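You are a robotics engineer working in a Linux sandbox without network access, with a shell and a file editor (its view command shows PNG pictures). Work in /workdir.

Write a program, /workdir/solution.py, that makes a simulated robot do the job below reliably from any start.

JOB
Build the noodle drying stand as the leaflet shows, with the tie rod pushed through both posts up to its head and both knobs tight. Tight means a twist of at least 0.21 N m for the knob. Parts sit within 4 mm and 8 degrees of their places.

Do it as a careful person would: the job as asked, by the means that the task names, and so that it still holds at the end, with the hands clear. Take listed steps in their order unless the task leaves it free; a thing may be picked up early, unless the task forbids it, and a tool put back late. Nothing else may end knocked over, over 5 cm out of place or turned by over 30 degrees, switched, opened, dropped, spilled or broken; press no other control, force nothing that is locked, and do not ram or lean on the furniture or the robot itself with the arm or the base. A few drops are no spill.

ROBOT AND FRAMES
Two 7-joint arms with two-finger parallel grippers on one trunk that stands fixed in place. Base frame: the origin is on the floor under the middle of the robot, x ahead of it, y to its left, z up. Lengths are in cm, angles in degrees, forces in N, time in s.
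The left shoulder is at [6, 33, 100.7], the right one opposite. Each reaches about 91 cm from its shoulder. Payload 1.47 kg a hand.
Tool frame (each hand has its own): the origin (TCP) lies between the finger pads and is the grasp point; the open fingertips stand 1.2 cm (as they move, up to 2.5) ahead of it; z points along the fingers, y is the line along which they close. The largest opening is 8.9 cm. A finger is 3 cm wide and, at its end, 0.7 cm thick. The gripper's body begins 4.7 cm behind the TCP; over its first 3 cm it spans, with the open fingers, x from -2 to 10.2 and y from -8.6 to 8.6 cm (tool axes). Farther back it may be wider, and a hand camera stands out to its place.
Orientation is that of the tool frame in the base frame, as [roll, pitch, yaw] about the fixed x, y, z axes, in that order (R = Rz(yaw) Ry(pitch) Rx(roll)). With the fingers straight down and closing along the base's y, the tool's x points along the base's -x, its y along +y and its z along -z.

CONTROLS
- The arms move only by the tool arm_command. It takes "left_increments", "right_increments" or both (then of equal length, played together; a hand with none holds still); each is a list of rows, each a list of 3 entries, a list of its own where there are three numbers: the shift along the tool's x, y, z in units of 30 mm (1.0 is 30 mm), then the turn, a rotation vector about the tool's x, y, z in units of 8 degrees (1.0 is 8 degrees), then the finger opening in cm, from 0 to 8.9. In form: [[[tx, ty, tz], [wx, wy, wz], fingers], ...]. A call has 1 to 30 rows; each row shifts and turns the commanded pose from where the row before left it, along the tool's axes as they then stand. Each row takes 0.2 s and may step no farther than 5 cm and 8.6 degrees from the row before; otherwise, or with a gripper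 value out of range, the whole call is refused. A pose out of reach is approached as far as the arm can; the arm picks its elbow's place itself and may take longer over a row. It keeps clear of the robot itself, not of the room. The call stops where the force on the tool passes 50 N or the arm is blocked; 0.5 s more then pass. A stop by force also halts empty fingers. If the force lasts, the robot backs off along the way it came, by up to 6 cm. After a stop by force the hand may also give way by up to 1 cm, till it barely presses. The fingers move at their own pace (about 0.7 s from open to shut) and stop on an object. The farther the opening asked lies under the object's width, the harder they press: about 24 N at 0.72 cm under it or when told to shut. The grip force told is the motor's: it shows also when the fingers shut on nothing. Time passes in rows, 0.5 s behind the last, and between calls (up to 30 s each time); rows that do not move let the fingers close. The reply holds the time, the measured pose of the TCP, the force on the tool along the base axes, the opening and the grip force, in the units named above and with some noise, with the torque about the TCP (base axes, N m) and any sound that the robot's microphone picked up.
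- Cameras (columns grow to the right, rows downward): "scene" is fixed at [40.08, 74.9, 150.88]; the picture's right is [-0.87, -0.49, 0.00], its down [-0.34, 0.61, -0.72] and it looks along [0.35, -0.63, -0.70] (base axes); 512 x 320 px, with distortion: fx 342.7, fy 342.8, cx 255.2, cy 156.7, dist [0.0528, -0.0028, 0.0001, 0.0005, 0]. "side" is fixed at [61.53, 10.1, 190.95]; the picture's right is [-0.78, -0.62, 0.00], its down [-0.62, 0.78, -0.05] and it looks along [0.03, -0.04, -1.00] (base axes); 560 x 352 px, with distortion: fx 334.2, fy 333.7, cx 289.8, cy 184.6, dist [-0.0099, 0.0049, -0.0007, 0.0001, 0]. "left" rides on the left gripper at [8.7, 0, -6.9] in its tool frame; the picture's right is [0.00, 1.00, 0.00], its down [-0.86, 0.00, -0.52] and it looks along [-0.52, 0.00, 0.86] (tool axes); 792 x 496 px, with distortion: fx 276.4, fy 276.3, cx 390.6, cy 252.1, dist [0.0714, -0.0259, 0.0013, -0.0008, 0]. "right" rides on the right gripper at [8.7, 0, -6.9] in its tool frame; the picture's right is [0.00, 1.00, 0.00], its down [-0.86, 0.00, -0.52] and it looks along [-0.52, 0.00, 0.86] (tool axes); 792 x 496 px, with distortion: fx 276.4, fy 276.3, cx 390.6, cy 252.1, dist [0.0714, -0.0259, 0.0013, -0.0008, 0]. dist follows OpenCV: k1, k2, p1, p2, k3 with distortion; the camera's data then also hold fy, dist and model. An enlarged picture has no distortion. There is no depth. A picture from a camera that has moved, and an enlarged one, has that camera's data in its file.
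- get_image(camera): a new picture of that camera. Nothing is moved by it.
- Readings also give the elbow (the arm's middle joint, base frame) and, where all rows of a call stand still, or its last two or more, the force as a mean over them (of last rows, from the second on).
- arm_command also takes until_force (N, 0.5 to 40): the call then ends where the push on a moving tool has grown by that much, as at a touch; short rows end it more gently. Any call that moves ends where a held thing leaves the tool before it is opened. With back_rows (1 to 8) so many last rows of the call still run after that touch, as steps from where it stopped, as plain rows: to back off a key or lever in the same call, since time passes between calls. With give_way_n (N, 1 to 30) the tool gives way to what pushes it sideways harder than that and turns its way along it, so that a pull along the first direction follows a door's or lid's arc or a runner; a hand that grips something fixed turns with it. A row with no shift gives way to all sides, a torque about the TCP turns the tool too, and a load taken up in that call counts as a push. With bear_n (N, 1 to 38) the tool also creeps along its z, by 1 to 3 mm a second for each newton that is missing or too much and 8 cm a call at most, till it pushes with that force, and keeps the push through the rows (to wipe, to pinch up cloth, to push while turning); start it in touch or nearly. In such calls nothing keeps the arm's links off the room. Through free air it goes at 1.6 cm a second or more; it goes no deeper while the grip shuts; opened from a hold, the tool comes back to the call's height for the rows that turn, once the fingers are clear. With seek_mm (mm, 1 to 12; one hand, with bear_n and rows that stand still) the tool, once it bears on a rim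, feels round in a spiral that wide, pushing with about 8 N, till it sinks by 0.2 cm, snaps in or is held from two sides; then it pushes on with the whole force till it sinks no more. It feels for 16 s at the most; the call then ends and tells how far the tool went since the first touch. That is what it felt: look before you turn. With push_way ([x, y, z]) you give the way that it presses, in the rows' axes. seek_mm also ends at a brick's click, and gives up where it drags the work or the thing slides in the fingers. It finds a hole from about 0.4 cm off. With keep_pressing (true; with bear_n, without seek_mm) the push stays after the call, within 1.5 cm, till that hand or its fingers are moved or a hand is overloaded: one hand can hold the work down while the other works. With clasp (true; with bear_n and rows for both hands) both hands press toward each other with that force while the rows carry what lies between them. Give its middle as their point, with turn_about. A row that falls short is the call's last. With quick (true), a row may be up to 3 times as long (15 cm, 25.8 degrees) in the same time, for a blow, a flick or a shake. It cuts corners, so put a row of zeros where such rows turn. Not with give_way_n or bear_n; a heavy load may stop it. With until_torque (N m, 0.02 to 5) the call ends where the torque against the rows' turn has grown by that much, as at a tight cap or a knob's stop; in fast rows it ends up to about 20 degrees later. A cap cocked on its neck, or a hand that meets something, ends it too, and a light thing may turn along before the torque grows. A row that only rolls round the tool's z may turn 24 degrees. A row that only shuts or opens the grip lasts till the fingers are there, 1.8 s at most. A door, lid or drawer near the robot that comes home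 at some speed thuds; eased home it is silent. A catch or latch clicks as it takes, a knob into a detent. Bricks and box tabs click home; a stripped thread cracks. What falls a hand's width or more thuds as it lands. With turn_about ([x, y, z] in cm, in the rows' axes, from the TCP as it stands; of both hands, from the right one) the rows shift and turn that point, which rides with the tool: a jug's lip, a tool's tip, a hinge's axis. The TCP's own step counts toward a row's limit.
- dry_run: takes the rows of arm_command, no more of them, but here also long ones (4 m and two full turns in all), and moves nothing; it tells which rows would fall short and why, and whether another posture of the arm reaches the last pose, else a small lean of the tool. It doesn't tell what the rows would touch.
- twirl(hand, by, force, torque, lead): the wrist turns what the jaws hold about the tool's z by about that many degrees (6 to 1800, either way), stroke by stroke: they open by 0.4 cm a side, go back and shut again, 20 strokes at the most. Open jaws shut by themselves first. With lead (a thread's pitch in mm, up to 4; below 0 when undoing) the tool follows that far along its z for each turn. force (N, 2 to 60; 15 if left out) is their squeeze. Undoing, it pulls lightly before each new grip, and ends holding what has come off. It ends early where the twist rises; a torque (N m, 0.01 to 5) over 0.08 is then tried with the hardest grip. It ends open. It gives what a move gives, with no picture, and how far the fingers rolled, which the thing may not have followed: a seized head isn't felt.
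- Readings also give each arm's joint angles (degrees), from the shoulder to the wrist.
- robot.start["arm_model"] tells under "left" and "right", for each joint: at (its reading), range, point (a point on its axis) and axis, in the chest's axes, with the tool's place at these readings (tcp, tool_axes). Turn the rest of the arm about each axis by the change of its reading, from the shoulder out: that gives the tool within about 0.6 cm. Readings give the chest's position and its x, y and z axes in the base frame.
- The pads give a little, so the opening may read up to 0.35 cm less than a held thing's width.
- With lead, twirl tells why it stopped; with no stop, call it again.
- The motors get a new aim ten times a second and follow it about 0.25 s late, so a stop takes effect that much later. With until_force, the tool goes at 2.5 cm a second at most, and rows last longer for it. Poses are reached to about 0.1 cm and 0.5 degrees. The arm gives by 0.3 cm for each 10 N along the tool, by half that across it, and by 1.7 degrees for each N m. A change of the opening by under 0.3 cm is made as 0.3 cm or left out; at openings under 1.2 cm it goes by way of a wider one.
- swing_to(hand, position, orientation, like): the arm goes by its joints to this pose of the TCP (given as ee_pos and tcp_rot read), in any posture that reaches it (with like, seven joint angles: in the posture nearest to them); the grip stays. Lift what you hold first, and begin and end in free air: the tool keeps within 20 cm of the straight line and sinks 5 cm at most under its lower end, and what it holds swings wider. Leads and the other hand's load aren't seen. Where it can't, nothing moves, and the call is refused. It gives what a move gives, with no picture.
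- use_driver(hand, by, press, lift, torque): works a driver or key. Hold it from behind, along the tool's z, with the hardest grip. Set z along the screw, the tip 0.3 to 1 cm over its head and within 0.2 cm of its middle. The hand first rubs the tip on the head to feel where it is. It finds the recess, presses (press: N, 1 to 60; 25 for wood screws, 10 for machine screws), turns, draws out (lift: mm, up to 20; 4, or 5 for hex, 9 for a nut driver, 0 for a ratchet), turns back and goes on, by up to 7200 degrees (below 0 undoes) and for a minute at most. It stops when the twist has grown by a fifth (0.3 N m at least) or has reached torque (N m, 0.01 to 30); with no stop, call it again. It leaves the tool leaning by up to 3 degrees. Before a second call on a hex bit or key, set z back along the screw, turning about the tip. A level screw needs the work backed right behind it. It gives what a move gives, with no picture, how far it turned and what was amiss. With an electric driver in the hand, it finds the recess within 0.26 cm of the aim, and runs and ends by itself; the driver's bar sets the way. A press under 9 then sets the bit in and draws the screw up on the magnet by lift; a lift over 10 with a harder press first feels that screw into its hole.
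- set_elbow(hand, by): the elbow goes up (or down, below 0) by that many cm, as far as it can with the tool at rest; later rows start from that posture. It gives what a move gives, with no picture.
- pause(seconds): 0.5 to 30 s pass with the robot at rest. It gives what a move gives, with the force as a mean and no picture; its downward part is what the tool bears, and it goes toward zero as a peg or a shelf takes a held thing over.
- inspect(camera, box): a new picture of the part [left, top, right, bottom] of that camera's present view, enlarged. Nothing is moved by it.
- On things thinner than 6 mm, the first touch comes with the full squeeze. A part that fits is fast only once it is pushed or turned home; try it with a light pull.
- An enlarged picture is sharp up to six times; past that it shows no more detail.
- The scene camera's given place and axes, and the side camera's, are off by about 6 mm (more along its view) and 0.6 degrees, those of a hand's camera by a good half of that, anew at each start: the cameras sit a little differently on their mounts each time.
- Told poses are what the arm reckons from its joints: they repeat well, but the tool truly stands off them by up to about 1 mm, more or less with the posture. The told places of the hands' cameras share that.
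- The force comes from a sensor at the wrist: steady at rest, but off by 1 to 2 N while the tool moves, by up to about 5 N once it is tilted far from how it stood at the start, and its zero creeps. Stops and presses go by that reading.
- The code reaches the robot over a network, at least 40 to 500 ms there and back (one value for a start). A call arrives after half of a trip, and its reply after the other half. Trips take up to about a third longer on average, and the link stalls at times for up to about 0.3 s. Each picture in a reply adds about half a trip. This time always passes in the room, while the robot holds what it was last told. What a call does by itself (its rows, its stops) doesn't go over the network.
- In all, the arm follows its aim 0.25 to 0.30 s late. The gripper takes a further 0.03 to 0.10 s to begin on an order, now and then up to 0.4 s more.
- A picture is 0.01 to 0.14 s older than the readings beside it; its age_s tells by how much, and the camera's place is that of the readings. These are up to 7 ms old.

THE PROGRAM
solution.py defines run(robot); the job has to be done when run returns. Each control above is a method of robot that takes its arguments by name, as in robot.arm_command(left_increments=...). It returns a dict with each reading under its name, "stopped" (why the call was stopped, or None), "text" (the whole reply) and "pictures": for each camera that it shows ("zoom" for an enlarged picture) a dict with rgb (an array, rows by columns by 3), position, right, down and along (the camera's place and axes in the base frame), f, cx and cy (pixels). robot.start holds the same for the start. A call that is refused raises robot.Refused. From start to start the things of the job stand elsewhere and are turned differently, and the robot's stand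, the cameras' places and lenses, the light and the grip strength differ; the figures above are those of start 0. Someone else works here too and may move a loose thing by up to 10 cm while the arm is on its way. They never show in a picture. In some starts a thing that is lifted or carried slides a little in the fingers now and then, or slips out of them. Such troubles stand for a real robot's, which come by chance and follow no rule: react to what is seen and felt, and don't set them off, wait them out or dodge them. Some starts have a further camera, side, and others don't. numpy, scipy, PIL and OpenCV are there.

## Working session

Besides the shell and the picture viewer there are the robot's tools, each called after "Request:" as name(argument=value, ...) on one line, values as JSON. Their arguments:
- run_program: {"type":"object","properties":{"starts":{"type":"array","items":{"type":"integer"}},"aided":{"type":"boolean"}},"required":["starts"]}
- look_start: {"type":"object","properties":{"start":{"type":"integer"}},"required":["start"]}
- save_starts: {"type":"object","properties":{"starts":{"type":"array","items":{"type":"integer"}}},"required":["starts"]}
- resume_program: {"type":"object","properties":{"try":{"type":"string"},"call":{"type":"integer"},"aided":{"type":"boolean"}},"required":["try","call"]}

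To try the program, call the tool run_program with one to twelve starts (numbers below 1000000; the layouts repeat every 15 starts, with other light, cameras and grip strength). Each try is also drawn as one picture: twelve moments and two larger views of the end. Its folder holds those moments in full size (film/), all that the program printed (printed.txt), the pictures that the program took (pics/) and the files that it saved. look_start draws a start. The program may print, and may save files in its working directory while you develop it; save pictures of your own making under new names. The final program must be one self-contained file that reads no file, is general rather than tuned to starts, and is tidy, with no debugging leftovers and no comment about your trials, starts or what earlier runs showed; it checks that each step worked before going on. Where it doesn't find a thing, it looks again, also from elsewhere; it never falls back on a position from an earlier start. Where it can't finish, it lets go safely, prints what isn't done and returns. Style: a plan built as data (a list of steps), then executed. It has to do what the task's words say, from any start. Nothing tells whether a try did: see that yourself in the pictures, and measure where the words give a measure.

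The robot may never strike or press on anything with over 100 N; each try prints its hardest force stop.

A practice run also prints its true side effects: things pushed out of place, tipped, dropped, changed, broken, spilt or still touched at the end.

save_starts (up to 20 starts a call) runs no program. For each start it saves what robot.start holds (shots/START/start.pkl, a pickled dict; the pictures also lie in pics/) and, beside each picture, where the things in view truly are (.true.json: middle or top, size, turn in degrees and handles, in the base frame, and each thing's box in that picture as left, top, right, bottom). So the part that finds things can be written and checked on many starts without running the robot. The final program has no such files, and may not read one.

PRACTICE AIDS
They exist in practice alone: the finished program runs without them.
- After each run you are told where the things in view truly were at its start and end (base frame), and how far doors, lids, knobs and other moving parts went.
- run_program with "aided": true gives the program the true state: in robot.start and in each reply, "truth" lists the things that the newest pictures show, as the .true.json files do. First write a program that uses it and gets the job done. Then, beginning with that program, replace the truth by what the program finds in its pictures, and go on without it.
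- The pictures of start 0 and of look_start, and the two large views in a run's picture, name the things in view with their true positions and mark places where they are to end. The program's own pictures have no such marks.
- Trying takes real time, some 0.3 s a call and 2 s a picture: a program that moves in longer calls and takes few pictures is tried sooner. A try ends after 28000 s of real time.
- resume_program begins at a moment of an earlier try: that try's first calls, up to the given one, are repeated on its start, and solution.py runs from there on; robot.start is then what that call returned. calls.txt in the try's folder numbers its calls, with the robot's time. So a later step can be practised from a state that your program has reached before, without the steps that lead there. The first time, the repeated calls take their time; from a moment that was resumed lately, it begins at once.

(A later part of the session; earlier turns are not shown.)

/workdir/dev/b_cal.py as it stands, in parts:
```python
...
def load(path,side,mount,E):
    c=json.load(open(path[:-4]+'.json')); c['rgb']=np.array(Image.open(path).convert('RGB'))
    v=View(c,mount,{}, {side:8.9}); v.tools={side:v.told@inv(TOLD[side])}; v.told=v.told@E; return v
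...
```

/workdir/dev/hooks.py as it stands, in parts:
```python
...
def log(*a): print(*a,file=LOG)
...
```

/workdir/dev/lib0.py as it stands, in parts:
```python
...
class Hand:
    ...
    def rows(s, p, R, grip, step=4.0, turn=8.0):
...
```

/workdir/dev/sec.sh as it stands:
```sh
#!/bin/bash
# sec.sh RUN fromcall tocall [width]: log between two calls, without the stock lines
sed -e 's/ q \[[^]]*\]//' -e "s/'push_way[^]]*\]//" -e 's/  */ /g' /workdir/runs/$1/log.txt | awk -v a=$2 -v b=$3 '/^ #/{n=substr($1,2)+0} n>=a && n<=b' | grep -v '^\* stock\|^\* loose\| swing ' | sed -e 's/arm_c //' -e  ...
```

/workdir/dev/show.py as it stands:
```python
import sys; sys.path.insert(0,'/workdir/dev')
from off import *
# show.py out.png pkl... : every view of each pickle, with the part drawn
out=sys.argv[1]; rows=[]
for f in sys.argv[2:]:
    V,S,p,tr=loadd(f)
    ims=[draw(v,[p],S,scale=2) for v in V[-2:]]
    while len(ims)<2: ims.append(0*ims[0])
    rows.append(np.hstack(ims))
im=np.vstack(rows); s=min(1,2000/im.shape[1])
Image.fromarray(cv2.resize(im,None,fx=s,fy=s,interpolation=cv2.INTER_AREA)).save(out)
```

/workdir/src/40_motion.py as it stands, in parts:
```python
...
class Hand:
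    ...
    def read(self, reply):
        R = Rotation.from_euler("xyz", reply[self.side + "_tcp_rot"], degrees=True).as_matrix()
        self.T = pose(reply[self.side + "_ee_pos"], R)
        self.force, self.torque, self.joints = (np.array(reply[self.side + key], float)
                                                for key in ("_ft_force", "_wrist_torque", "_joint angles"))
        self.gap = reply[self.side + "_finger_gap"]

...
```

```bash
cd /workdir && grep -h '^\* cal' runs/0*/log.txt | awk '{print $3}' | sort | uniq -c; grep -H '^\* cal' runs/0*/log.txt | sed -e 's/\[(array.*))\]//; s/  */ /g' | awk '$3<0.9' | head -20; dev/sec.sh 047_start174 125 300 175
```

```text
      1 0.80
      1 0.90
      4 0.91
     22 0.92
     32 0.93
     14 0.94
      1 0.95
runs/047_start173/log.txt:* cal 0.80 [69.39 0.54 76.56 -0.05 -1.24 0.78]
 #125 265s r [67.19 -31.87 86.41] f [2.4 -6.4 0.6] tq [-0.03 0.32 0.37] gap 1.2 8 {'until_force': 8} 
 #126 268s r [67.56 -29.08 86.73] f [2.4 -7.7 0.4] tq [-0.06 0.33 0.37] gap 1.2 10 {'until_force': 8} 
 #127 274s r [68.41 -20.01 86.47] f [2.3 -7.4 0.5] tq [-0.06 0.34 0.39] gap 1.2 28 {'until_force': 8} 
 #128 277s r [68.63 -17.38 86.35] f [2.4 -7.4 0.8] tq [-0.15 0.36 0.39] gap 1.2 9 {'until_force': 8} 
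 #129 277s r [68.53 -17.44 86.36] f [2.7 -5.3 0.2] tq [-0.13 0.3 0.36] gap 1.2 1 
 #130 279s r [68.62 -17.66 86.3] f [1.9 -1.9 2.4] tq [0.01 0.31 0.38] gap 1.2 1 
 #131 280s r [68.6 -17.68 86.21] f [2.6 -2. 2.] tq [-0.04 0.31 0.37] gap 2.39 1 
 #132 282s r [68.57 -19.64 90.13] f [3.2 -2.4 1.4] tq [0.06 0.34 0.46] gap 2.39 3 
===== tie rod through the left post from call 132 t 282
 #133 284s r [68.61 -19.51 108.09] f [2.4 -2.1 1.7] tq [-0.01 0.28 0.36] gap 2.8 5 
 #135 291s r [64.13 -4.62 88.6] f [2.9 -1.9 0.5] tq [0.13 0.28 0.3] gap 2.8 5 
* board 0.96 312 [-0.04 -0.05 -0.04 0. -0. -0.05]
* tie rod 0.72 135 [-0.02 0.02 0. -0.06 -0.06 -0.01] | est-true [0.04 0.09 0.07] tie rod yaw -9.0 tilt 97
* tie [1.78 0.66 14.83 2.38 -7.12 0.] hole [3.22 1.01 40.13]
 #138 294s r [66.68 -5.63 87.58] f [2.4 -0.9 0.3] tq [0.08 0.23 0.24] gap 2.8 1 
 #139 296s r [69.11 -6.23 86.03] f [2.7 -2.4 0.7] tq [0.15 0.28 0.39] gap 2.8 6 {'until_force': 5} 
 #140 297s r [69.05 -6.23 86.05] f [2.4 -2.5 0.6] tq [0.17 0.29 0.39] gap 1.16 1 
 #141 299s r [69.18 -5.89 85.07] f [2.4 -1.1 0.5] tq [0.22 0.2 0.32] gap 1.16 5 
 #142 305s r [70.29 2.95 84.74] f [1.8 -7.6 1.2] tq [-0.12 0.24 0.2] gap 1.16 29 {'until_force': 8} 
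* board 0.97 203 [-0.09 0.04 0.06 0. -0. 0.03]
* post 0.91 180 [0.02 -0. -0.01 0.16 0.06 0.04] | est-true [-0.05 -0.01 0.1] post yaw -95.0 tilt 0
* post on board [0.02 12.98 -1.93 0.16 0.06 0.04]
* tie rod 0.84 107 [-0.35 -0.31 -0.04 -0.41 0.75 0.01] | est-true [0.07 0.04 0.25] tie rod yaw -5.0 tilt 88
* tip off [0.6 -2.26 -0.7]
 #145 309s r [70.07 3.47 84.89] f [2.2 -7.4 0.4] tq [0.02 0.27 0.26] gap 1.16 4 
 #146 310s r [69.9 3.87 85.22] f [2.5 -7.5 1.2] tq [-0.06 0.38 0.26] gap 1.16 4 
 #147 312s r [69.83 4.07 85.27] f [2. -5.8 0.5] tq [0.13 0.27 0.25] gap 1.16 4 
* board 0.97 200 [0.01 -0. 0. -0. -0. -0.]
* post 0.83 182 [0.01 -0.01 -0. 0.18 -0.12 -0.16] | est-true [-0.09 -0.02 0.1] post yaw -95.0 tilt 0
* post on board [0.01 12.97 -1.92 0.18 -0.12 -0.16]
* tie rod 0.79 91 [0.05 0.04 -0.01 0.08 0.01 0.] | est-true [0.13 0.08 0.23] tie rod yaw -5.0 tilt 90
* tip off [-0.1 -1.13 0.03]
 #150 315s r [69.9 4.37 85.19] f [1.4 -6.7 0.5] tq [0.04 0.26 0.16] gap 1.16 4 
 #151 317s r [69.96 4.56 85.27] f [2.6 -6. 0.4] tq [0.06 0.29 0.3] gap 1.16 4 
* board 0.96 208 [0.02 -0.01 -0.01 0. 0. -0.02]
* post 0.90 182 [0.02 -0.01 -0. 0.05 0.04 0.01] | est-true [-0.03 -0.01 0.1] post yaw -95.0 tilt 0
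* post on board [0.02 12.97 -1.92 0.05 0.04 0.01]
* tie rod 0.85 107 [-0.06 -0.02 -0.03 0.05 0.08 0.] | est-true [0.12 0.04 0.17] tie rod yaw -5.0 tilt 90
* tip off [0.01 -0.67 0.08]
 #154 320s r [69.99 4.85 85.22] f [2. -6.6 0.8] tq [0.16 0.33 0.21] gap 1.16 4 
 #155 322s r [69.94 5.04 85.21] f [2.2 -5.8 0.5] tq [0.05 0.3 0.24] gap 1.16 4 
 #156 324s r [70.11 5.4 85.17] f [2.8 -6.4 0.7] tq [0.31 0.28 0.42] gap 1.2 4 
 #157 326s r [70.16 5.82 85.19] f [2.7 -5.5 0.5] tq [0.34 0.24 0.37] gap 1.2 4 
 #158 328s r [70.19 5.99 85.25] f [2.5 -6.8 0.4] tq [0.29 0.23 0.32] gap 1.2 4 
 #159 329s r [70.21 6.09 85.29] f [2. -8.5 0.5] tq [0.19 0.3 0.23] gap 1.2 4 
 #160 331s r [70.38 6.58 85.47] f [6.6 -5.4 0.] tq [0.35 0.19 0.11] gap 1.2 4 
 #161 333s r [70.41 6.8 85.33] f [6.1 -7.3 0.6] tq [0.26 0.22 0.18] gap 1.2 4 
 #162 335s r [70.39 7.13 85.3] f [6.5 -8.2 0.5] tq [0.44 0.2 0.15] gap 1.2 4 
 #163 337s r [70.38 7.38 85.13] f [9.7 -7.5 0.3] tq [0.25 0.19 0.16] gap 1.2 4 
 #164 339s r [70.36 7.58 85.25] f [8.1 -8.7 0.4] tq [0.28 0.19 0.07] gap 1.2 4 
* tip depth 2.36
 #165 340s r [70.31 7.56 85.27] f [10.8 -5.4 0.5] tq [0.24 0.17 0.14] gap 1.2 1 
 #166 341s r [70.27 7.52 85.33] f [11.7 -3.7 0.4] tq [0.28 0.13 0.13] gap 1.2 1 
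 #167 342s r [70.24 7.47 85.35] f [13.7 -2.9 0.2] tq [0.4 0.11 0.26] gap 1.2 1 
 #168 344s r [70.43 7.44 85.51] f [2.6 -2.1 0.5] tq [0.14 0.25 0.33] gap 2.8 1 
 #169 346s r [64.51 7.99 88.15] f [2.5 -1.9 0.4] tq [0.13 0.25 0.29] gap 2.8 3 
 #170 347s r [65.39 7.87 88.69] f [2.6 -2. 1.1] tq [0.12 0.33 0.32] gap 2.8 1 
* board 0.93 296 [0.01 -0.03 -0.05 0. -0. 0.03]
* tie rod 0.54 142 [0.04 -0.02 -0. -0.06 -0.11 0.03] | est-true [-1.62 0.95 1.35] tie rod yaw -9.0 tilt 82
* tie [0.1 -0.24 28.5 -5.28 -1.26 0.] hole [0.48 -2.21 26.5]
!!!!! trouble at call 172 the tie rod has missed the left post | thread_tie_rod:1696 < carry_out:1993
 #173 351s r [65.32 7.85 108.08] f [2.4 -2.1 0.7] tq [0.14 0.26 0.32] gap 2.8 5 
 #175 356s l [76.93 14.39 79.63] f [0.5 0.1 0.1] tq [-0.08 0.04 -0.05] gap 0.0 12 {'until_force': 8} ["stopped in row 4 (left hand): F
 #176 360s l [74.85 15.14 107.97] f [0. 0.1 -0.4] tq [-0.08 0. -0.01] gap 0.0 16 
* board 0.97 503 [0.01 -0.02 0.05 0. 0. 0.05]
* views board | est-true [-0.04 -0.07 0.12] base board yaw -95.0 tilt 0
* found tie rod 0.5454175 0.33 False [96.06 3.68 75.82 0.01 -0.01 82.77]
===== tie rod through the left post from call 191 t 387
 #192 399s l [42.05 37.96 110.01] f [0.5 0.1 -0.4] tq [-0.03 0.06 -0.01] gap 0.0 1 
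 #194 406s l [76.68 14.41 80.98] f [0.4 0. -0.1] tq [-0.04 0.04 -0.05] gap 0.0 15 
 #195 408s l [76.63 14.37 79.65] f [0. 0.4 0.3] tq [-0.06 0.02 -0.04] gap 0.0 7 {'until_force': 3} ["stopped in row 7 (left hand): F
 #196 409s l [76.72 14.39 79.65] f [-8.2 3.2 17.6] tq [-0.13 0.24 -0.13] gap 0.0 3 {'bear_n': 20, 'keep_pressing': True, } 
 #198 415s r [63.34 5.11 88.24] f [2.4 -2.5 0.4] tq [0.17 0.23 0.39] gap 2.8 5 
* board 0.82 292 [0.05 0.06 -0.03 0. -0. 0.02]
* tie rod 0.66 209 [-0.05 0.03 -0. 0.07 0.1 0.01] | est-true [0.2 0.1 -0.] tie rod yaw -9.0 tilt 82
* tie [-0.62 0.24 27.93 2.05 9.88 -0.] hole [-4.06 0.73 26.87]
 #201 418s r [69.24 4.41 84.22] f [2.2 -1.3 0.5] tq [0.1 0.23 0.16] gap 2.8 2 
 #202 420s r [71.36 4.47 82.84] f [1.8 -1.8 -0.5] tq [0.13 0.09 0.22] gap 2.8 6 {'until_force': 5} 
 #203 421s r [71.34 4.46 82.86] f [1.6 -1.1 0.4] tq [0.11 0.17 0.2] gap 1.16 1 
 #204 423s r [71.26 4.25 82.91] f [2.5 2.4 0.4] tq [0.25 0.18 0.14] gap 1.16 4 
 #205 424s r [71.22 4.05 83.04] f [3.3 3. 0.7] tq [0.35 0.14 0.32] gap 1.16 4 
 #206 425s r [71.08 3.91 83.11] f [2.9 5.3 1.] tq [0.51 0.12 0.28] gap 1.16 4 
 #207 427s r [70.98 3.84 83.17] f [3.2 7.6 2.6] tq [0.33 0.19 0.2] gap 1.16 4 
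 #208 428s r [70.95 3.66 83.31] f [5. 8.8 2.7] tq [0.46 0.17 0.22] gap 1.16 4 
 #209 430s r [70.91 3.5 83.4] f [4.8 10.9 2.3] tq [0.57 0.1 0.2] gap 1.2 4 
 #210 432s r [69.79 0.66 84.81] f [4.6 6.4 1.5] tq [0.18 0.21 0.56] gap 1.16 7 
 #211 433s r [69.86 0.74 84.95] f [4. 1.3 1.3] tq [0.04 0.25 0.52] gap 1.16 2 
 #212 434s r [69.71 0.92 85.] f [3.1 -2.4 2.2] tq [-0.04 0.26 0.37] gap 1.16 1 
 #213 435s r [69.69 1.21 85.03] f [3.4 -4.9 1.6] tq [0.08 0.27 0.46] gap 1.16 1 {'until_force': 8} 
* board 0.68 144 [0.16 -0.05 0.11 -0. 0. 1.3]
* board 0.74 155 [0.2 -1.58 0.02 -0. 0. 1.29]
* board 0.70 142 [0.18 -0.75 0.03 -0. 0. 1.29]
* board 0.71 138 [0.16 -0.07 0.04 -0. 0. 1.28]
* board 0.82 151 [0.2 -1.63 0.02 -0. 0. 1.28]
* post 0.74 140 [0.12 -0.4 0.01 -2.52 -1.28 0.98] | est-true [0.02 -0.02 0.08] post yaw -94.0 tilt 4
* post on board [0.12 12.58 -1.91 -2.52 -1.28 0.98]
* tie rod 0.87 122 [0.2 -0.17 -0.63 -0.83 -1.27 0.03] | est-true [-0.07 -0.59 -0.02] tie rod yaw -4.0 tilt 90
* tip off [-0.17 -0.51 -0.16]
 #216 440s r [69.65 1.41 85.08] f [3.9 -3. 1.5] tq [-0.04 0.33 0.53] gap 1.16 4 
* board 0.75 161 [-0.01 0.05 0.01 -0. -0. 0.]
* board 0.73 187 [-0.01 -1.24 0.01 -0. 0. -0.02]
* board 0.60 155 [-0.01 -2.1 0.01 -0. 0. 0.01]
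* board 0.74 155 [-0.01 0.04 0.01 -0. -0. -0.01]
* board 0.75 161 [-0.01 0.05 0.01 -0. -0. 0.]
* post 0.31 61 [0.01 -0.02 -0.01 2.82 0.06 -0.04] | est-true [0.23 -0.04 0.07] post yaw -94.0 tilt 1
!!!!! trouble at call 218 the post is not seen where it should be | measure:1132 < measure_post:1334 < look:1327 < pass_left_post:1659 < thread_tie_rod:1692 < carry_out:1993
 #219 443s r [69.7 1.51 85.11] f [2.2 -2. 0.4] tq [0.14 0.21 0.3] gap 2.0 1 
 #220 447s r [64.6 0.84 88.22] f [2.7 -2. 0.2] tq [0.14 0.24 0.31] gap 2.0 13 {'until_force': 8} 
 #221 449s r [64.55 0.93 108.05] f [2.6 -1.9 0.3] tq [0.13 0.24 0.3] gap 2.0 5 
 #223 453s l [76.77 13.47 79.63] f [0.8 0.1 0.] tq [-0.08 0.08 -0.1] gap 0.0 12 {'until_force': 8} ["stopped in row 3 (left hand): F
 #224 457s l [74.81 14.11 108.03] f [0.5 0.2 -0.3] tq [-0.06 0.05 -0.07] gap 0.0 16 
* board 0.97 526 [0.02 -0.6 0.01 -0. -0. 0.03]
* views board | est-true [-0.06 -0.02 0.12] base board yaw -94.0 tilt 0
* found tie rod 0.5452592 0.35 False [96.08 3.62 75.8 0. -0. 82.75]
===== tie rod through the left post from call 239 t 482
 #240 492s l [42.09 37.96 109.98] f [0.8 0.3 0.2] tq [-0.06 0.13 -0.01] gap 0.0 1 
 #242 499s l [76.42 12.44 80.81] f [0. 0.1 -0.1] tq [-0.03 0.01 -0.01] gap 0.0 15 
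 #243 501s l [76.44 12.35 79.62] f [0.3 0.2 0.1] tq [-0.08 0.03 -0.05] gap 0.0 7 {'until_force': 3} ["stopped in row 7 (left hand): F
 #244 503s l [76.48 12.33 79.62] f [-9.1 2.9 17.8] tq [-0.16 0.24 -0.11] gap 0.0 3 {'bear_n': 20, 'keep_pressing': True, } 
 #246 507s r [64.61 3.03 88.54] f [2.5 -2. 0.4] tq [0.14 0.24 0.32] gap 2.8 5 
* board 0.92 328 [0.01 0.05 -0.06 0. -0. -0.04]
* tie rod 0.85 231 [-0.02 0.01 0.16 0.03 0.04 0.02] | est-true [-0.19 -0.98 0.1] tie rod yaw -4.0 tilt 90
* tie [-0.1 0.17 25.8 0.24 0.3 -0.] hole [-0.05 -0.05 29.32]
 #249 511s r [67.81 3.27 86.43] f [2.6 -2.1 0.5] tq [0.14 0.26 0.31] gap 2.8 1 
 #250 512s r [69.94 3.1 85.2] f [2.4 -1.6 0.7] tq [0.1 0.25 0.26] gap 2.8 5 {'until_force': 5} 
 #251 513s r [69.9 3.11 85.16] f [2.4 -2. 0.5] tq [0.11 0.23 0.27] gap 1.16 1 
 #252 515s r [69.91 2.78 85.19] f [2.3 -1.8 1.1] tq [-0.03 0.29 0.27] gap 1.16 4 
 #253 516s r [69.83 2.45 85.14] f [2. -0.1 1.2] tq [-0.03 0.23 0.25] gap 1.16 4 
 #254 518s r [69.86 2.16 85.14] f [2. 1.3 1.6] tq [-0.07 0.27 0.23] gap 1.16 4 
 #255 520s r [69.83 1.86 85.13] f [3. 2. 1.5] tq [-0.02 0.29 0.34] gap 1.16 4 
 #256 521s r [69.81 1.89 84.95] f [1.7 2.5 1.2] tq [0.04 0.26 0.12] gap 1.16 1 
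 #257 522s r [69.85 1.88 84.96] f [2.2 2.5 1.3] tq [0.04 0.28 0.2] gap 1.16 1 {'until_force': 8} 
* board 0.97 225 [-0.04 -0.01 0.05 0. -0. -0.]
* post 0.84 174 [-0. 0.01 0. 0.22 -0.29 -0.18] | est-true [-0.06 0.04 0.09] post yaw -94.0 tilt 0
* post on board [-0. 12.99 -1.92 0.22 -0.29 -0.18]
* tie rod 0.93 106 [0.09 -0.07 1. -0.01 -0.31 -0.] | est-true [-0.06 0.07 -0.01] tie rod yaw -4.0 tilt 89
* tip off [0.06 -0.36 -0.42]
 #260 524s r [69.93 1.66 85.17] f [2.1 0.5 1.2] tq [0.02 0.25 0.33] gap 1.16 4 
* board 0.97 200 [-0.01 -0.01 0.01 -0. 0. 0.01]
* post 0.85 180 [-0. 0.01 -0.01 0.22 -0.18 -0.03] | est-true [-0.05 0.02 0.1] post yaw -94.0 tilt 0
* post on board [-0. 12.99 -1.93 0.22 -0.18 -0.03]
* tie rod 0.88 106 [-0.21 0.12 0.01 0.31 0.54 -0.] | est-true [-0.07 0.08 0.01] tie rod yaw -4.0 tilt 90
* tip off [0.21 -0.53 -0.11]
 #263 528s r [69.8 1.73 85.22] f [2.3 -1.8 0.4] tq [0.1 0.25 0.25] gap 1.16 4 
* board 0.98 204 [0.02 0.01 -0. -0. -0. -0.01]
* post 0.87 189 [0.01 0. -0. 0.16 -0.14 0.05] | est-true [-0.01 0.04 0.1] post yaw -94.0 tilt 0
* post on board [0.01 12.98 -1.92 0.16 -0.14 0.05]
* tie rod 0.88 105 [0.01 0.11 0.04 0.23 -0.17 -0.] | est-true [-0.07 0.01 0.05] tie rod yaw -3.0 tilt 90
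* tip off [-0.09 -0.43 0.04]
 #266 531s r [69.86 2.05 85.25] f [2.4 -1.6 -0.8] tq [0.24 0.25 0.24] gap 1.16 4 
 #267 534s r [69.97 2.32 85.21] f [2.5 -1.7 0.4] tq [0.07 0.34 0.22] gap 1.16 4 
 #268 536s r [69.94 2.51 85.18] f [1.8 -3.6 0.1] tq [0.07 0.3 0.19] gap 1.16 4 
 #269 537s r [70.06 2.7 85.18] f [2.3 -6.5 -1.2] tq [0.3 0.27 0.27] gap 1.16 4 
 #270 539s r [70.11 2.87 84.99] f [2.9 -9.1 -3.3] tq [0.32 0.3 0.29] gap 1.2 4 
 #271 541s r [70.09 3.06 85.12] f [1.9 -9.5 -1.4] tq [-0.03 0.27 0.11] gap 1.2 4 
 #272 543s r [70.11 3.12 85.1] f [1.2 -12.8 -0.6] tq [0. 0.33 0.13] gap 1.16 4 
* tip depth 0.93
 #273 545s r [69.47 1.43 85.63] f [3.5 11.2 0.6] tq [0.53 0.19 0.48] gap 1.2 9 
 #274 547s r [69.97 -1.06 85.31] f [3.8 10.4 4.3] tq [0.17 0.23 0.6] gap 1.16 5 
 #275 549s r [70.07 -0.58 84.57] f [3.7 -0.5 3.8] tq [-0.31 0.3 0.5] gap 1.16 7 {'until_force': 8} 
* board 0.20 44 [-0.15 0.13 0.02 0. 0. -0.79]
* board 0.72 162 [0.37 -1.81 0.01 0. -0. 1.93]
* board 0.65 155 [0.33 -0.54 -0. 0. -0. 1.91]
* board 0.68 163 [0.33 -0.69 0. 0. -0. 1.9]
* board 0.66 153 [0.33 -0.54 -0. 0. -0. 1.91]
* post 0.43 83 [0.05 -0.16 0. -0.44 2.8 -0.29] | est-true [0.61 0.46 0.1] post yaw -92.0 tilt 0
!!!!! trouble at call 277 the post is not seen where it should be | measure:1132 < measure_post:1334 < look:1327 < pass_left_post:1659 < thread_tie_rod:1692 < carry_out:1993
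 #278 554s r [69.98 -0.47 84.54] f [2.3 -1.7 0.5] tq [0.11 0.27 0.26] gap 1.92 1 
 #279 557s r [64.95 -1.1 87.47] f [2.8 -1.1 0.4] tq [0.07 0.26 0.19] gap 1.92 13 {'until_force': 8} 
 #280 559s r [64.87 -1.11 108.05] f [2.2 -1.5 -0.1] tq [0.11 0.16 0.24] gap 1.92 6 
 #282 563s l [76.52 11.21 79.63] f [-0.1 0.9 1.1] tq [-0.08 0.02 -0.05] gap 0.0 12 {'until_force': 8} ["stopped in row 3 (left hand): F
 #283 567s l [76.52 11.21 107.98] f [0.5 0. -0.8] tq [-0.1 0.05 -0.07] gap 0.0 16 
* board 0.94 502 [0.05 -0.63 0.01 0. 0. 0.04]
* views board | est-true [-0. -0.05 0.14] base board yaw -92.0 tilt 0
* found tie rod 0.5447068 0.36 False [96.15 3.7 75.79 0.04 -0.04 82.71]
===== tie rod through the left post from call 298 t 593
 #299 604s l [41.95 37.97 110.01] f [0.6 0.2 0.] tq [-0.04 0.09 -0.02] gap 0.0 1 
```

```bash
cd /workdir && ls runs/047_start174/dbg_1[4-9]*tie* runs/047_start174/film; python3 dev/show.py /tmp/a.png runs/047_start174/dbg_153_tierod.pkl runs/047_start174/dbg_172_tierod.pkl runs/047_start174/dbg_200_tierod.pkl; python3 - <<'EOF'
import pickle,glob
for f in sorted(glob.glob('/workdir/runs/047_start174/dbg_[12]*tierod.pkl')):
    t=pickle.load(open(f,'rb'))['truth']
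    print(f[-14:],[(x['name'][:4],x['centre'],x['yaw'],x['tilt']) for x in t if x['name'] in('tie rod','post','base board')])
EOF
```

```text
runs/047_start174/dbg_144_tierod.pkl
runs/047_start174/dbg_149_tierod.pkl
runs/047_start174/dbg_153_tierod.pkl
runs/047_start174/dbg_172_tierod.pkl
runs/047_start174/dbg_191_tierod.pkl

runs/047_start174/film:
00_0s.png
01_39s.png
02_118s.png
03_171s.png
04_274s.png
05_382s.png
06_579s.png
07_797s.png
08_984s.png
09_1151s.png
10_1418s.png
11_1592s.png
107_tierod.pkl [('base', [70.9, 0.6, 75.7], -95.0, 0), ('post', [72.1, 13.5, 86.1], -95.0, 0), ('post', [69.7, -12.4, 86.1], -95.0, 0), ('tie ', [70.4, -47.9, 75.8], -102.0, 90)]
109_tierod.pkl [('base', [70.9, 0.6, 75.7], -95.0, 0), ('post', [72.1, 13.5, 86.1], -95.0, 0), ('post', [69.7, -12.4, 86.1], -95.0, 0), ('tie ', [70.4, -47.9, 75.8], -102.0, 90)]
117_tierod.pkl [('base', [70.9, 0.6, 75.7], -95.0, 0), ('post', [72.1, 13.5, 86.1], -95.0, 0), ('post', [69.7, -12.4, 86.1], -95.0, 0), ('tie ', [68.0, -29.7, 84.2], -5.0, 90)]
137_tierod.pkl [('base', [70.9, 0.6, 75.7], -95.0, 0), ('post', [72.1, 13.5, 86.1], -95.0, 0), ('post', [69.7, -12.9, 86.1], -95.0, 3), ('tie ', [69.5, -14.4, 84.2], -9.0, 97)]
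144_tierod.pkl [('base', [70.9, 0.6, 75.7], -95.0, 0), ('post', [72.1, 13.5, 86.1], -95.0, 0), ('post', [70.1, -11.6, 86.1], -95.0, 5), ('tie ', [70.7, -5.4, 84.2], -5.0, 88)]
149_tierod.pkl [('base', [70.9, 0.6, 75.7], -95.0, 0), ('post', [72.1, 13.5, 86.1], -95.0, 0), ('post', [69.8, -11.7, 86.1], -95.0, 4), ('tie ', [70.4, -4.3, 84.4], -5.0, 90)]
153_tierod.pkl [('base', [70.9, 0.6, 75.7], -95.0, 0), ('post', [72.1, 13.5, 86.1], -95.0, 0), ('post', [69.8, -11.7, 86.1], -95.0, 4), ('tie ', [70.5, -3.8, 84.5], -5.0, 90)]
172_tierod.pkl [('base', [70.9, 0.6, 75.7], -95.0, 0), ('post', [72.1, 13.5, 86.1], -96.0, 0), ('post', [69.8, -11.8, 86.1], -95.0, 3), ('tie ', [71.4, -1.5, 82.9], -9.0, 82)]
191_tierod.pkl [('base', [70.9, 0.6, 75.7], -95.0, 0), ('post', [72.1, 13.5, 86.1], -96.0, 0), ('post', [69.8, -11.8, 86.1], -95.0, 3), ('tie ', [71.4, -1.5, 83.0], -9.0, 82)]
200_tierod.pkl [('base', [70.9, 0.6, 75.7], -95.0, 0), ('post', [72.0, 13.5, 86.1], -96.0, 0), ('post', [69.8, -11.8, 86.1], -95.0, 3), ('tie ', [71.4, -1.5, 82.9], -9.0, 82)]
215_tierod.pkl [('base', [71.0, -1.6, 75.7], -94.0, 0), ('post', [71.7, 12.0, 86.1], -94.0, 4), ('post', [69.6, -14.6, 86.1], -94.0, 3), ('tie ', [70.4, -4.6, 84.4], -4.0, 90)]
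239_tierod.pkl [('base', [71.0, -1.6, 75.7], -94.0, 0), ('post', [71.8, 11.3, 86.1], -94.0, 0), ('post', [70.1, -14.4, 86.1], -94.0, 1), ('tie ', [70.8, -4.4, 84.3], -4.0, 90)]
248_tierod.pkl [('base', [71.0, -1.6, 75.7], -94.0, 0), ('post', [71.8, 11.3, 86.1], -94.0, 0), ('post', [70.1, -14.4, 86.1], -94.0, 1), ('tie ', [70.8, -4.4, 84.3], -4.0, 90)]
259_tierod.pkl [('base', [71.0, -1.6, 75.7], -94.0, 0), ('post', [71.8, 11.3, 86.1], -94.0, 0), ('post', [70.2, -15.3, 86.1], -94.0, 4), ('tie ', [70.8, -5.7, 84.3], -4.0, 89)]
262_tierod.pkl [('base', [71.0, -1.6, 75.7], -94.0, 0), ('post', [71.8, 11.3, 86.1], -94.0, 0), ('post', [70.1, -15.2, 86.1], -94.0, 4), ('tie ', [70.8, -5.9, 84.4], -4.0, 90)]
265_tierod.pkl [('base', [71.0, -1.6, 75.7], -94.0, 0), ('post', [71.8, 11.3, 86.1], -94.0, 0), ('post', [70.2, -14.8, 86.1], -93.0, 2), ('tie ', [70.7, -5.7, 84.4], -3.0, 90)]
298_tierod.pkl [('base', [71.2, -4.0, 75.7], -92.0, 0), ('post', [71.6, 9.0, 86.1], -91.0, 0), ('post', [71.0, -16.5, 86.1], -92.0, 3), ('tie ', [71.6, -7.6, 83.2], -7.0, 82)]
```

View /tmp/a.png

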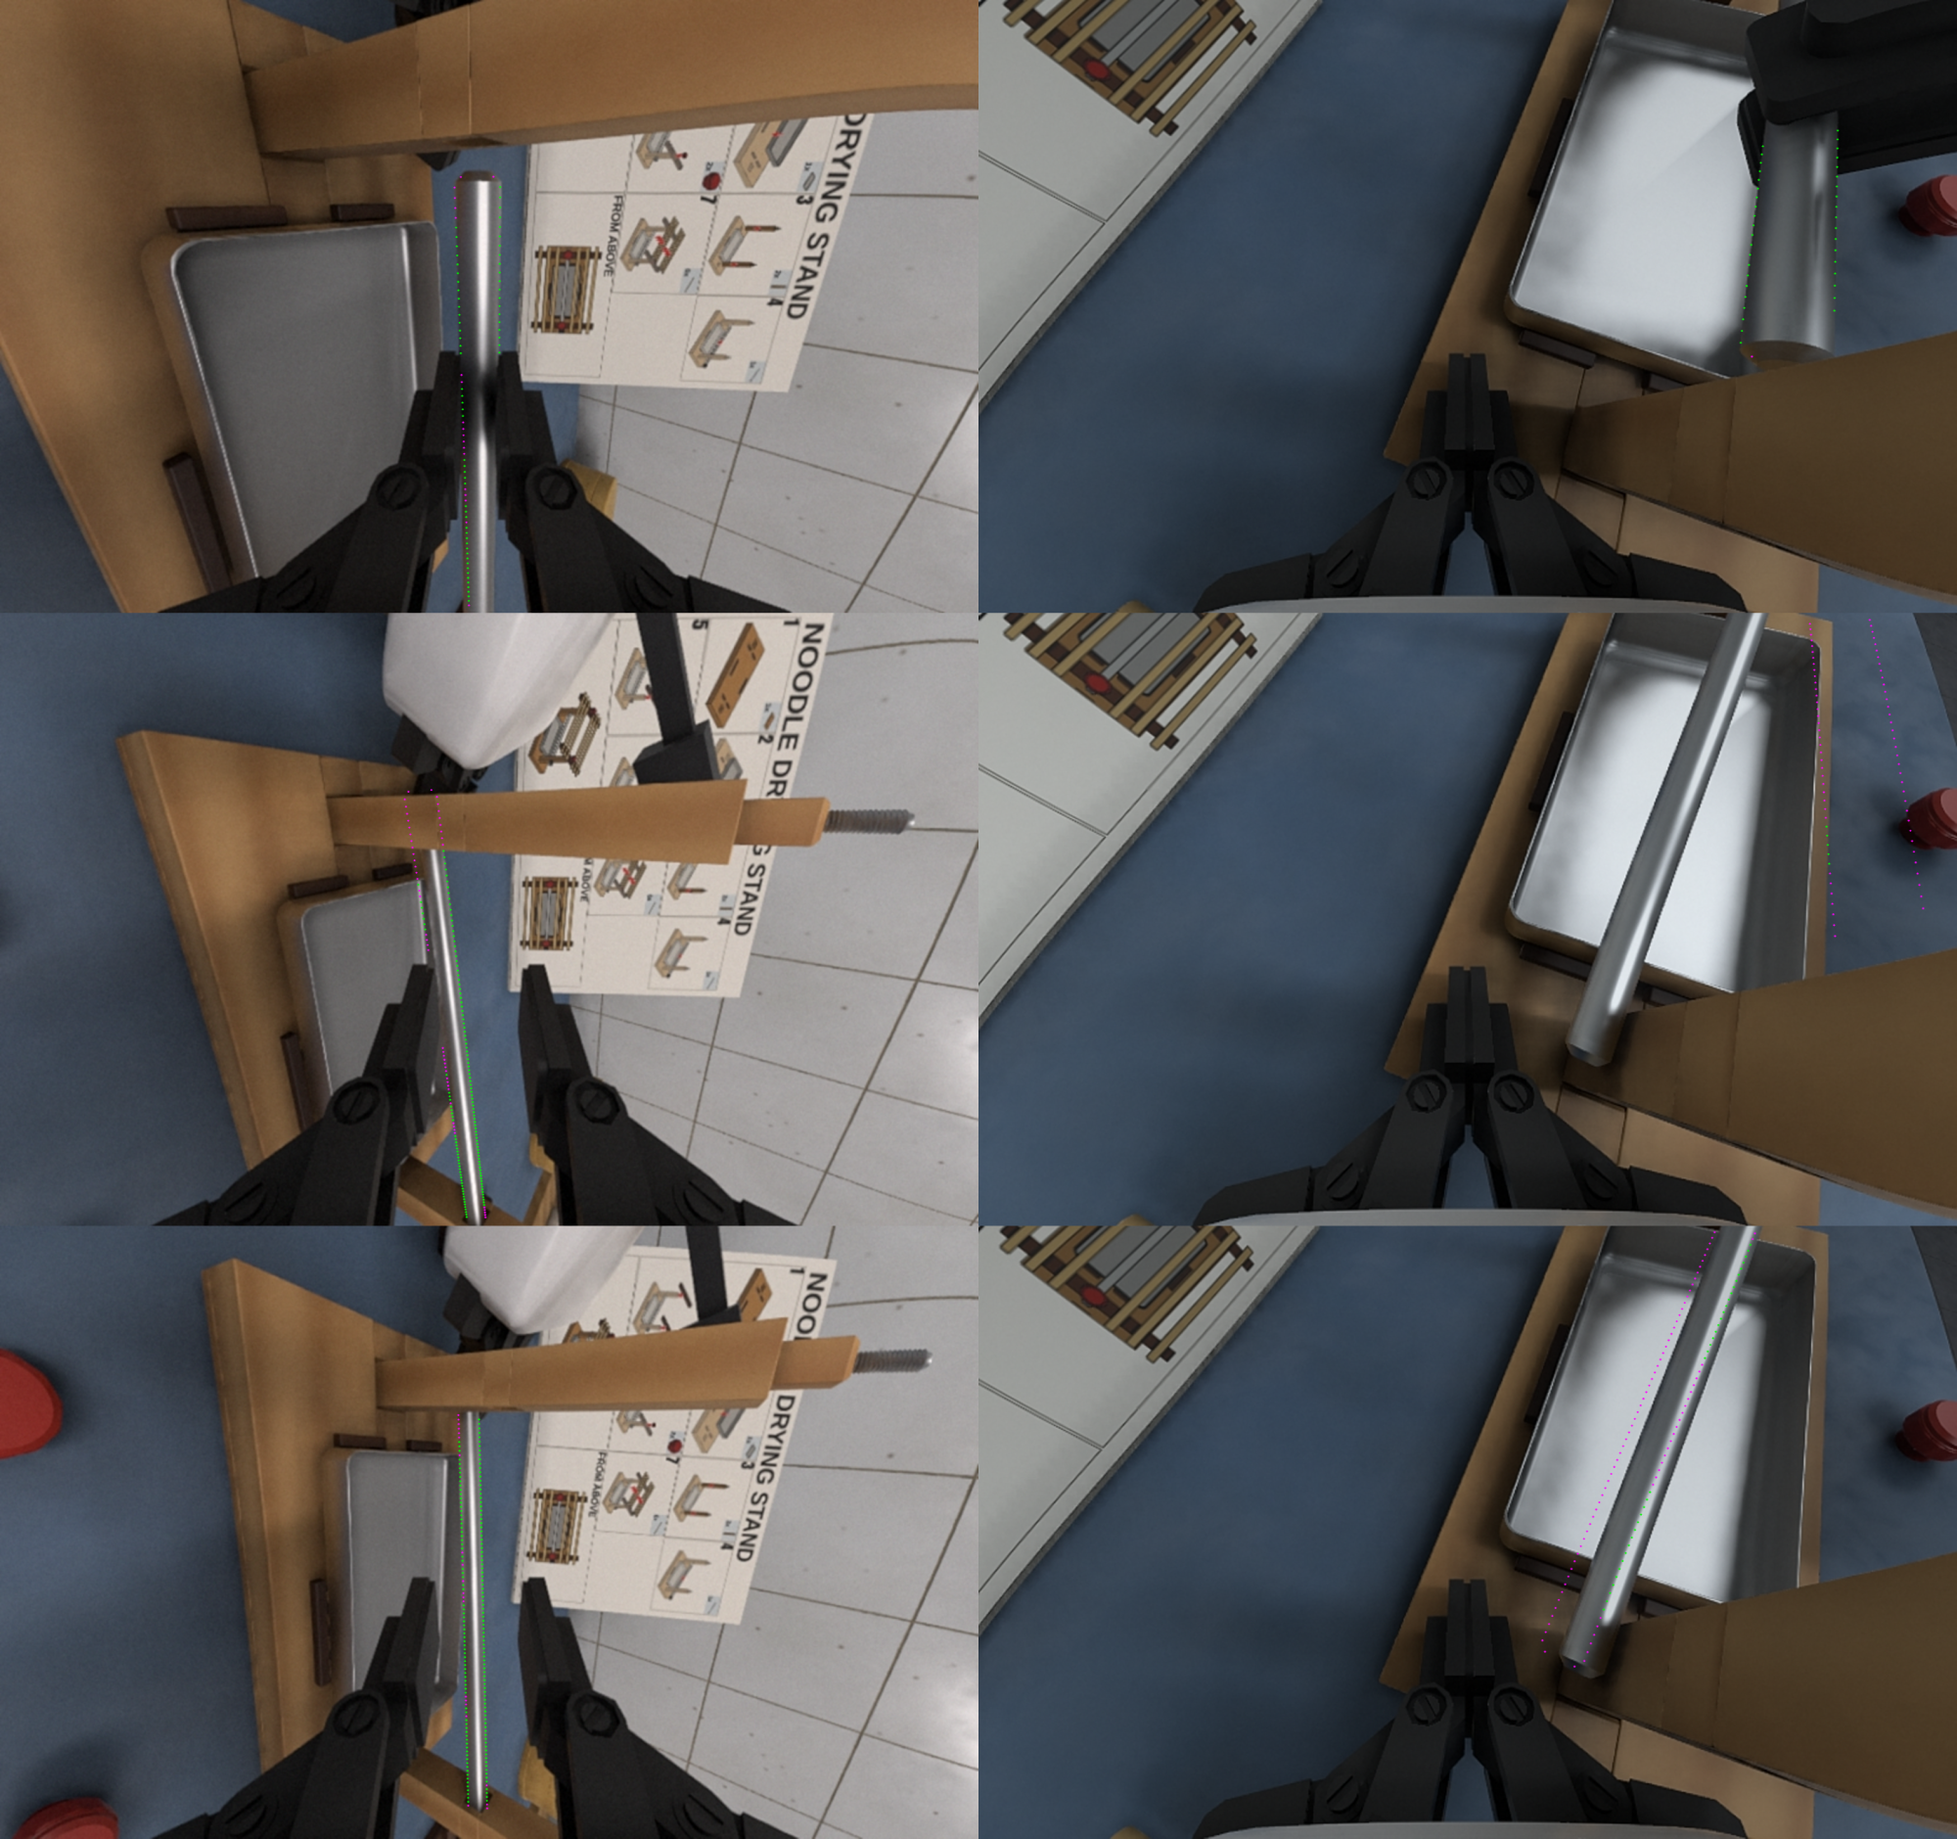

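```bash
cd /workdir && cat > dev/thr.py <<'EOF'
import sys,re,numpy as np
np.set_printoptions(precision=2,suppress=True,linewidth=220)
def vec(s): return np.array([float(x) for x in s.split()])
for r in sys.argv[1:]:
    L=open(f'{r}/log.txt').read().split('\n'); yaw=0
    for l in L:
        if l.startswith('* cal'): yaw=np.radians(vec(re.findall(r'\[([^][]*)\]',l)[-1])[5])
    R=np.array([[np.cos(yaw),-np.sin(yaw),0],[np.sin(yaw),np.cos(yaw),0],[0,0,1]])
    on=False; rows=[]; idle=None
    for l in L:
        if l.startswith('====='): on='through the left' in l; idle=None; offs=[]
        if not on: continue
        if 'arm_c r' in l:
            p,f,t=[vec(x) for x in re.findall(r'\[([^][]*)\]',l)[:3]]; g=float(l.split('gap')[1].split()[0])
            if g>2: idle=(f,t)
            rows.append((p,f,t,g,l.split()[0]))
        if l.startswith('* tip off'): off=vec(re.findall(r'\[([^][]*)\]',l)[0]); offs.append(off); rows=rows[-1:]
        if l.startswith('* tip depth'):
            print(r[-3:],rows[0][4],*offs,l); offs=[]
            P=np.array([(x[0]-rows[0][0])@R for x in rows[1:]]); F=np.array([(x[1]-idle[0])@R for x in rows[1:]])
            P[:,[0,2]]*=1.45; P+=off
            for n,a,fm in (('x',P[:,0],'%5.2f'),('y',P[:,1],'%5.2f'),('z',P[:,2],'%5.2f')):
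                print('   ',n,' '.join(fm%v for v in a),'  f',' '.join('%4.1f'%v for v in F[:,'xyz'.index(n)]))
EOF
python3 dev/thr.py runs/047_*
```

```text
165 #150 [-0.11 -1.83 -0.69] [-0.03 -0.97  0.02] [ 0.04 -0.59  0.12] * tip depth 2.50
    x  0.16  0.05 -0.05 -0.02 -0.14 -0.17 -0.13 -0.12 -0.13   f  0.2  0.1  0.0 -0.3 -0.3 -0.6 -0.2 -0.4  0.5
    y -0.41  0.00  0.40  0.72  1.09  1.43  1.85  2.14  2.50   f -2.8 -3.0 -3.1 -3.2 -3.3 -3.0 -2.5 -2.6 -2.6
    z -0.10 -0.03  0.00 -0.11 -0.07  0.00 -0.10  0.00  0.00   f -0.2 -0.4 -0.2  0.0 -0.3 -0.2  0.2  0.0 -0.2
166 #150 [-0.08 -2.05 -0.6 ] [ 0.29 -1.05 -0.23] [ 0.04 -0.64  0.07] * tip depth 2.52
    x  0.06 -0.01  0.04  0.01  0.00  0.01  0.03  0.03  0.01 -0.10   f  0.2 -0.4  0.4  0.3  0.3 -0.3 -0.1 -0.1  0.1  0.6
    y -0.35 -0.21  0.06  0.36  0.71  1.14  1.45  1.77  2.11  2.47   f -3.0 -1.9 -2.1 -2.9 -3.0 -2.4 -2.8 -2.9 -2.7 -2.6
    z -0.02  0.03 -0.00 -0.02  0.01 -0.02 -0.08 -0.16 -0.06 -0.06   f -0.3 -0.1  0.0 -0.1 -0.1 -0.4 -0.3  0.1 -0.2  0.1
167 #151 [ 0.55 -1.9  -0.88] [-0.05 -1.13  0.03] [-0.1  -0.64 -0.07] * tip depth 2.53
    x  0.07  0.04  0.08  0.08  0.03  0.00  0.05  0.12  0.07  0.02   f  0.0  0.0  0.2 -0.4  0.4  0.1  0.0 -0.5 -0.1 -0.2
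    y -0.36 -0.18  0.14  0.41  0.83  1.11  1.55  1.83  2.19  2.48   f -3.8 -3.2 -4.0 -4.4 -3.8 -4.0 -3.7 -4.0 -4.0 -3.1
    z  0.05  0.18  0.02  0.03 -0.06  0.02 -0.03  0.05  0.02 -0.11   f  0.0  0.0 -0.1  0.1  0.2  0.0  0.1  0.0  0.2  0.2
168 #160 [ 0.28 -2.04 -0.74] [ 0.06 -1.21 -0.08] [-0.02 -0.65  0.04] * tip depth 2.49
    x  0.01 -0.08  0.01 -0.04 -0.09 -0.03 -0.00 -0.11 -0.11 -0.08   f -0.1 -0.1  0.7  0.4 -0.2 -0.5 -0.7  0.4  0.5 -0.1
    y -0.33 -0.21  0.09  0.42  0.81  1.11  1.47  1.85  2.16  2.39   f -3.3 -2.1 -3.1 -3.6 -2.8 -3.7 -3.1 -3.5 -2.7 -2.8
    z  0.05  0.05  0.10 -0.00 -0.05 -0.03 -0.05 -0.02 -0.00 -0.06   f -0.2  0.0 -0.6 -0.4  0.2 -0.1 -0.3  0.1 -0.2 -0.4
169 #149 [ 0.1  -1.75 -0.65] [-0.06 -1.02  0.08] [ 0.   -0.61 -0.03] * tip depth 2.55
    x  0.11  0.01  0.05  0.03  0.10 -0.07 -0.05 -0.08 -0.08 -0.01   f -0.4 -0.2 -0.1  0.4  0.0  0.4  0.6 -0.4  0.4  0.0
    y -0.35 -0.17  0.00  0.43  0.75  1.11  1.48  1.76  2.07  2.50   f -3.2 -2.1 -2.7 -2.9 -3.0 -2.7 -3.0 -2.2 -3.0 -3.4
    z  0.07  0.12  0.06  0.03  0.01 -0.04  0.06 -0.02 -0.03  0.07   f -0.6 -0.6 -0.3 -0.7 -0.4 -0.2 -0.3 -0.6 -0.2  1.3
170 #151 [ 0.37 -2.28 -0.76] [-0.05 -1.37  0.03] [ 0.12 -0.8   0.05] * tip depth 2.54
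    x -0.05 -0.04 -0.03 -0.07 -0.05 -0.02 -0.11 -0.06 -0.00 -0.03   f  0.3 -1.4  0.2 -0.4 -0.8 -0.5 -0.6 -0.7 -0.6 -0.4
    y -0.48 -0.29 -0.00  0.47  0.79  1.11  1.55  1.88  2.27  2.49   f -3.4 -3.4 -3.5 -2.5 -2.7 -3.2 -2.9 -3.1 -3.0 -3.0
    z -0.09  0.02 -0.11 -0.02 -0.07  0.02 -0.01  0.01 -0.04 -0.07   f -0.4 -0.3 -0.4 -0.2 -0.3 -0.5 -0.1 -0.5  0.0  0.1
171 #237 [ 0.37 -1.78 -0.86] [ 0.09 -1.19  0.17] [-0.05 -0.65 -0.02] * tip depth 2.43
    x  0.05 -0.10  0.01 -0.06 -0.04 -0.01 -0.04 -0.05 -0.02  0.03   f  0.4 -1.2 -0.4 -0.1  0.1  0.6  0.2 -0.0 -0.1 -0.3
    y -0.37 -0.20  0.10  0.47  0.71  1.08  1.42  1.83  2.19  2.42   f -2.8 -1.7 -2.4 -2.6 -2.5 -2.5 -2.8 -2.2 -1.5 -1.5
    z -0.02  0.01 -0.01 -0.05 -0.06 -0.08 -0.06 -0.01  0.04  0.05   f  0.1  0.1  0.2  0.1  0.4  0.8 -0.1 -0.1  0.1  0.0
172 #171 [ 0.47 -2.46 -0.91] [ 0.   -1.4  -0.11] [-0.1  -0.71  0.02] * tip depth 2.44
    x -0.09 -0.03  0.02 -0.09 -0.01 -0.09 -0.05  0.05  0.01  0.13   f  0.1 -0.7 -0.1  0.2 -0.1 -0.4 -0.1  0.3 -0.2 -0.1
    y -0.37 -0.14  0.11  0.59  0.80  1.18  1.47  1.75  2.09  2.43   f -5.2 -4.8 -4.9 -4.1 -4.6 -4.6 -4.8 -5.3 -5.2 -4.8
    z  0.05 -0.01  0.08 -0.01 -0.01  0.03  0.06  0.03 -0.05  0.06   f  0.1 -0.1 -0.2  0.1 -0.2 -0.1  0.1 -0.1  0.0 -0.1
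173 #211 [-0.29 -2.04 -0.47] [-0.11 -1.3   0.03] [ 0.22 -0.79  0.15] * tip depth 2.60
    x  0.04 -0.02  0.02 -0.09 -0.04  0.03  0.11  0.04 -0.01  0.07   f -0.7 -0.3 -0.4  0.2 -0.1 -0.3 -0.0 -0.0  0.4  0.3
    y -0.38 -0.26  0.10  0.53  0.89  1.31  1.65  1.95  2.26  2.51   f -2.3 -1.9 -2.8 -2.2 -2.1 -1.6 -2.2 -2.4 -2.9 -2.8
    z  0.02  0.03 -0.07  0.02  0.05 -0.01  0.08  0.02 -0.04 -0.08   f  0.0  0.0  0.0 -0.2 -0.2 -0.3 -0.1  0.0  1.4  0.9
174 #151 [ 0.6  -2.26 -0.7 ] [-0.1  -1.13  0.03] [ 0.01 -0.67  0.08] * tip depth 2.36
    x  0.01 -0.08  0.12  0.13  0.15  0.17  0.35  0.36  0.29  0.24  0.19   f -0.3 -0.2  0.5  0.3  0.2 -0.1  4.2  3.8  4.3  7.4  6.0
    y -0.38 -0.19  0.18  0.60  0.78  0.88  1.38  1.60  1.93  2.18  2.37   f -4.2 -3.4 -4.0 -3.1 -4.4 -6.1 -2.6 -4.6 -5.4 -4.4 -5.8
    z  0.01 -0.01 -0.06 -0.04  0.05  0.11  0.37  0.17  0.12 -0.12  0.05   f  0.1 -0.2  0.0 -0.2 -0.3 -0.2 -0.7 -0.1 -0.2 -0.4 -0.3
174 #263 [ 0.06 -0.36 -0.42] [ 0.21 -0.53 -0.11] [-0.09 -0.43  0.04] * tip depth 0.93
    x -0.05  0.08  0.01  0.16  0.21  0.15  0.17   f  0.0  0.1 -0.4  0.3  1.2  0.2 -0.2
    y -0.11  0.17  0.36  0.56  0.73  0.92  0.98   f  0.0 -0.1 -2.0 -4.9 -7.4 -7.9 -11.3
    z  0.08  0.03 -0.02 -0.02 -0.29 -0.10 -0.13   f -1.5 -0.3 -0.6 -1.9 -4.0 -2.1 -1.3
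174 #322 [-0.01 -0.42 -0.33] [-0.06 -0.32 -0.02] [ 0.04 -0.3   0.  ] * tip depth 2.49
    x  0.00  0.03 -0.02  0.06  0.12 -0.11 -0.17 -0.26 -0.22 -0.28   f  0.5  0.7  0.7  0.1  1.2  0.6  0.6  1.6  0.8  0.9
    y -0.25 -0.01  0.15  0.40  0.62  1.19  1.47  1.87  2.16  2.45   f -0.7 -2.2 -3.7 -5.2 -6.3 -4.9 -5.4 -5.2 -5.2 -5.4
    z -0.04 -0.09 -0.13 -0.13 -0.06 -0.03 -0.07 -0.06 -0.07 -0.09   f -0.7  0.1  0.0  0.2  0.9  0.4  0.4 -0.1  0.4  1.0
175 #161 [ 0.01 -2.22 -0.42] [ 0.04 -1.3   0.1 ] [ 0.07 -0.79 -0.  ] * tip depth 2.62
    x -0.01 -0.03 -0.01 -0.09 -0.07 -0.10 -0.06 -0.04  0.00 -0.01   f  0.1 -0.7  0.3  0.3  0.5  0.0  0.1  0.3  0.2  0.8
    y -0.48 -0.28  0.12  0.52  0.86  1.16  1.55  1.95  2.20  2.61   f -3.4 -2.9 -3.4 -2.8 -2.9 -2.6 -3.1 -3.1 -2.8 -2.4
    z  0.03 -0.06 -0.10 -0.06 -0.12 -0.16 -0.03 -0.13 -0.04 -0.15   f  0.1 -0.3 -0.1 -0.2 -0.4 -0.3 -0.2 -0.2 -0.3 -0.1
176 #151 [ 0.15 -1.93 -0.73] [ 0.08 -1.15 -0.04] [-0.22 -0.64  0.15] * tip depth 2.41
    x -0.01 -0.02  0.06  0.03 -0.00  0.02 -0.04 -0.02 -0.07 -0.06   f -0.3 -0.5  0.2 -0.5 -0.3 -0.3  0.0  0.1 -0.2  0.6
    y -0.33 -0.17  0.05  0.45  0.81  1.16  1.46  1.78  2.06  2.40   f -3.3 -2.3 -3.6 -3.0 -2.6 -3.2 -3.5 -3.1 -3.3 -2.5
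    z -0.02 -0.04 -0.04 -0.02 -0.10  0.01 -0.11 -0.14 -0.08 -0.08   f  0.2  0.4  0.3  0.5  0.0  0.4  0.2  0.7  1.4  0.3
```

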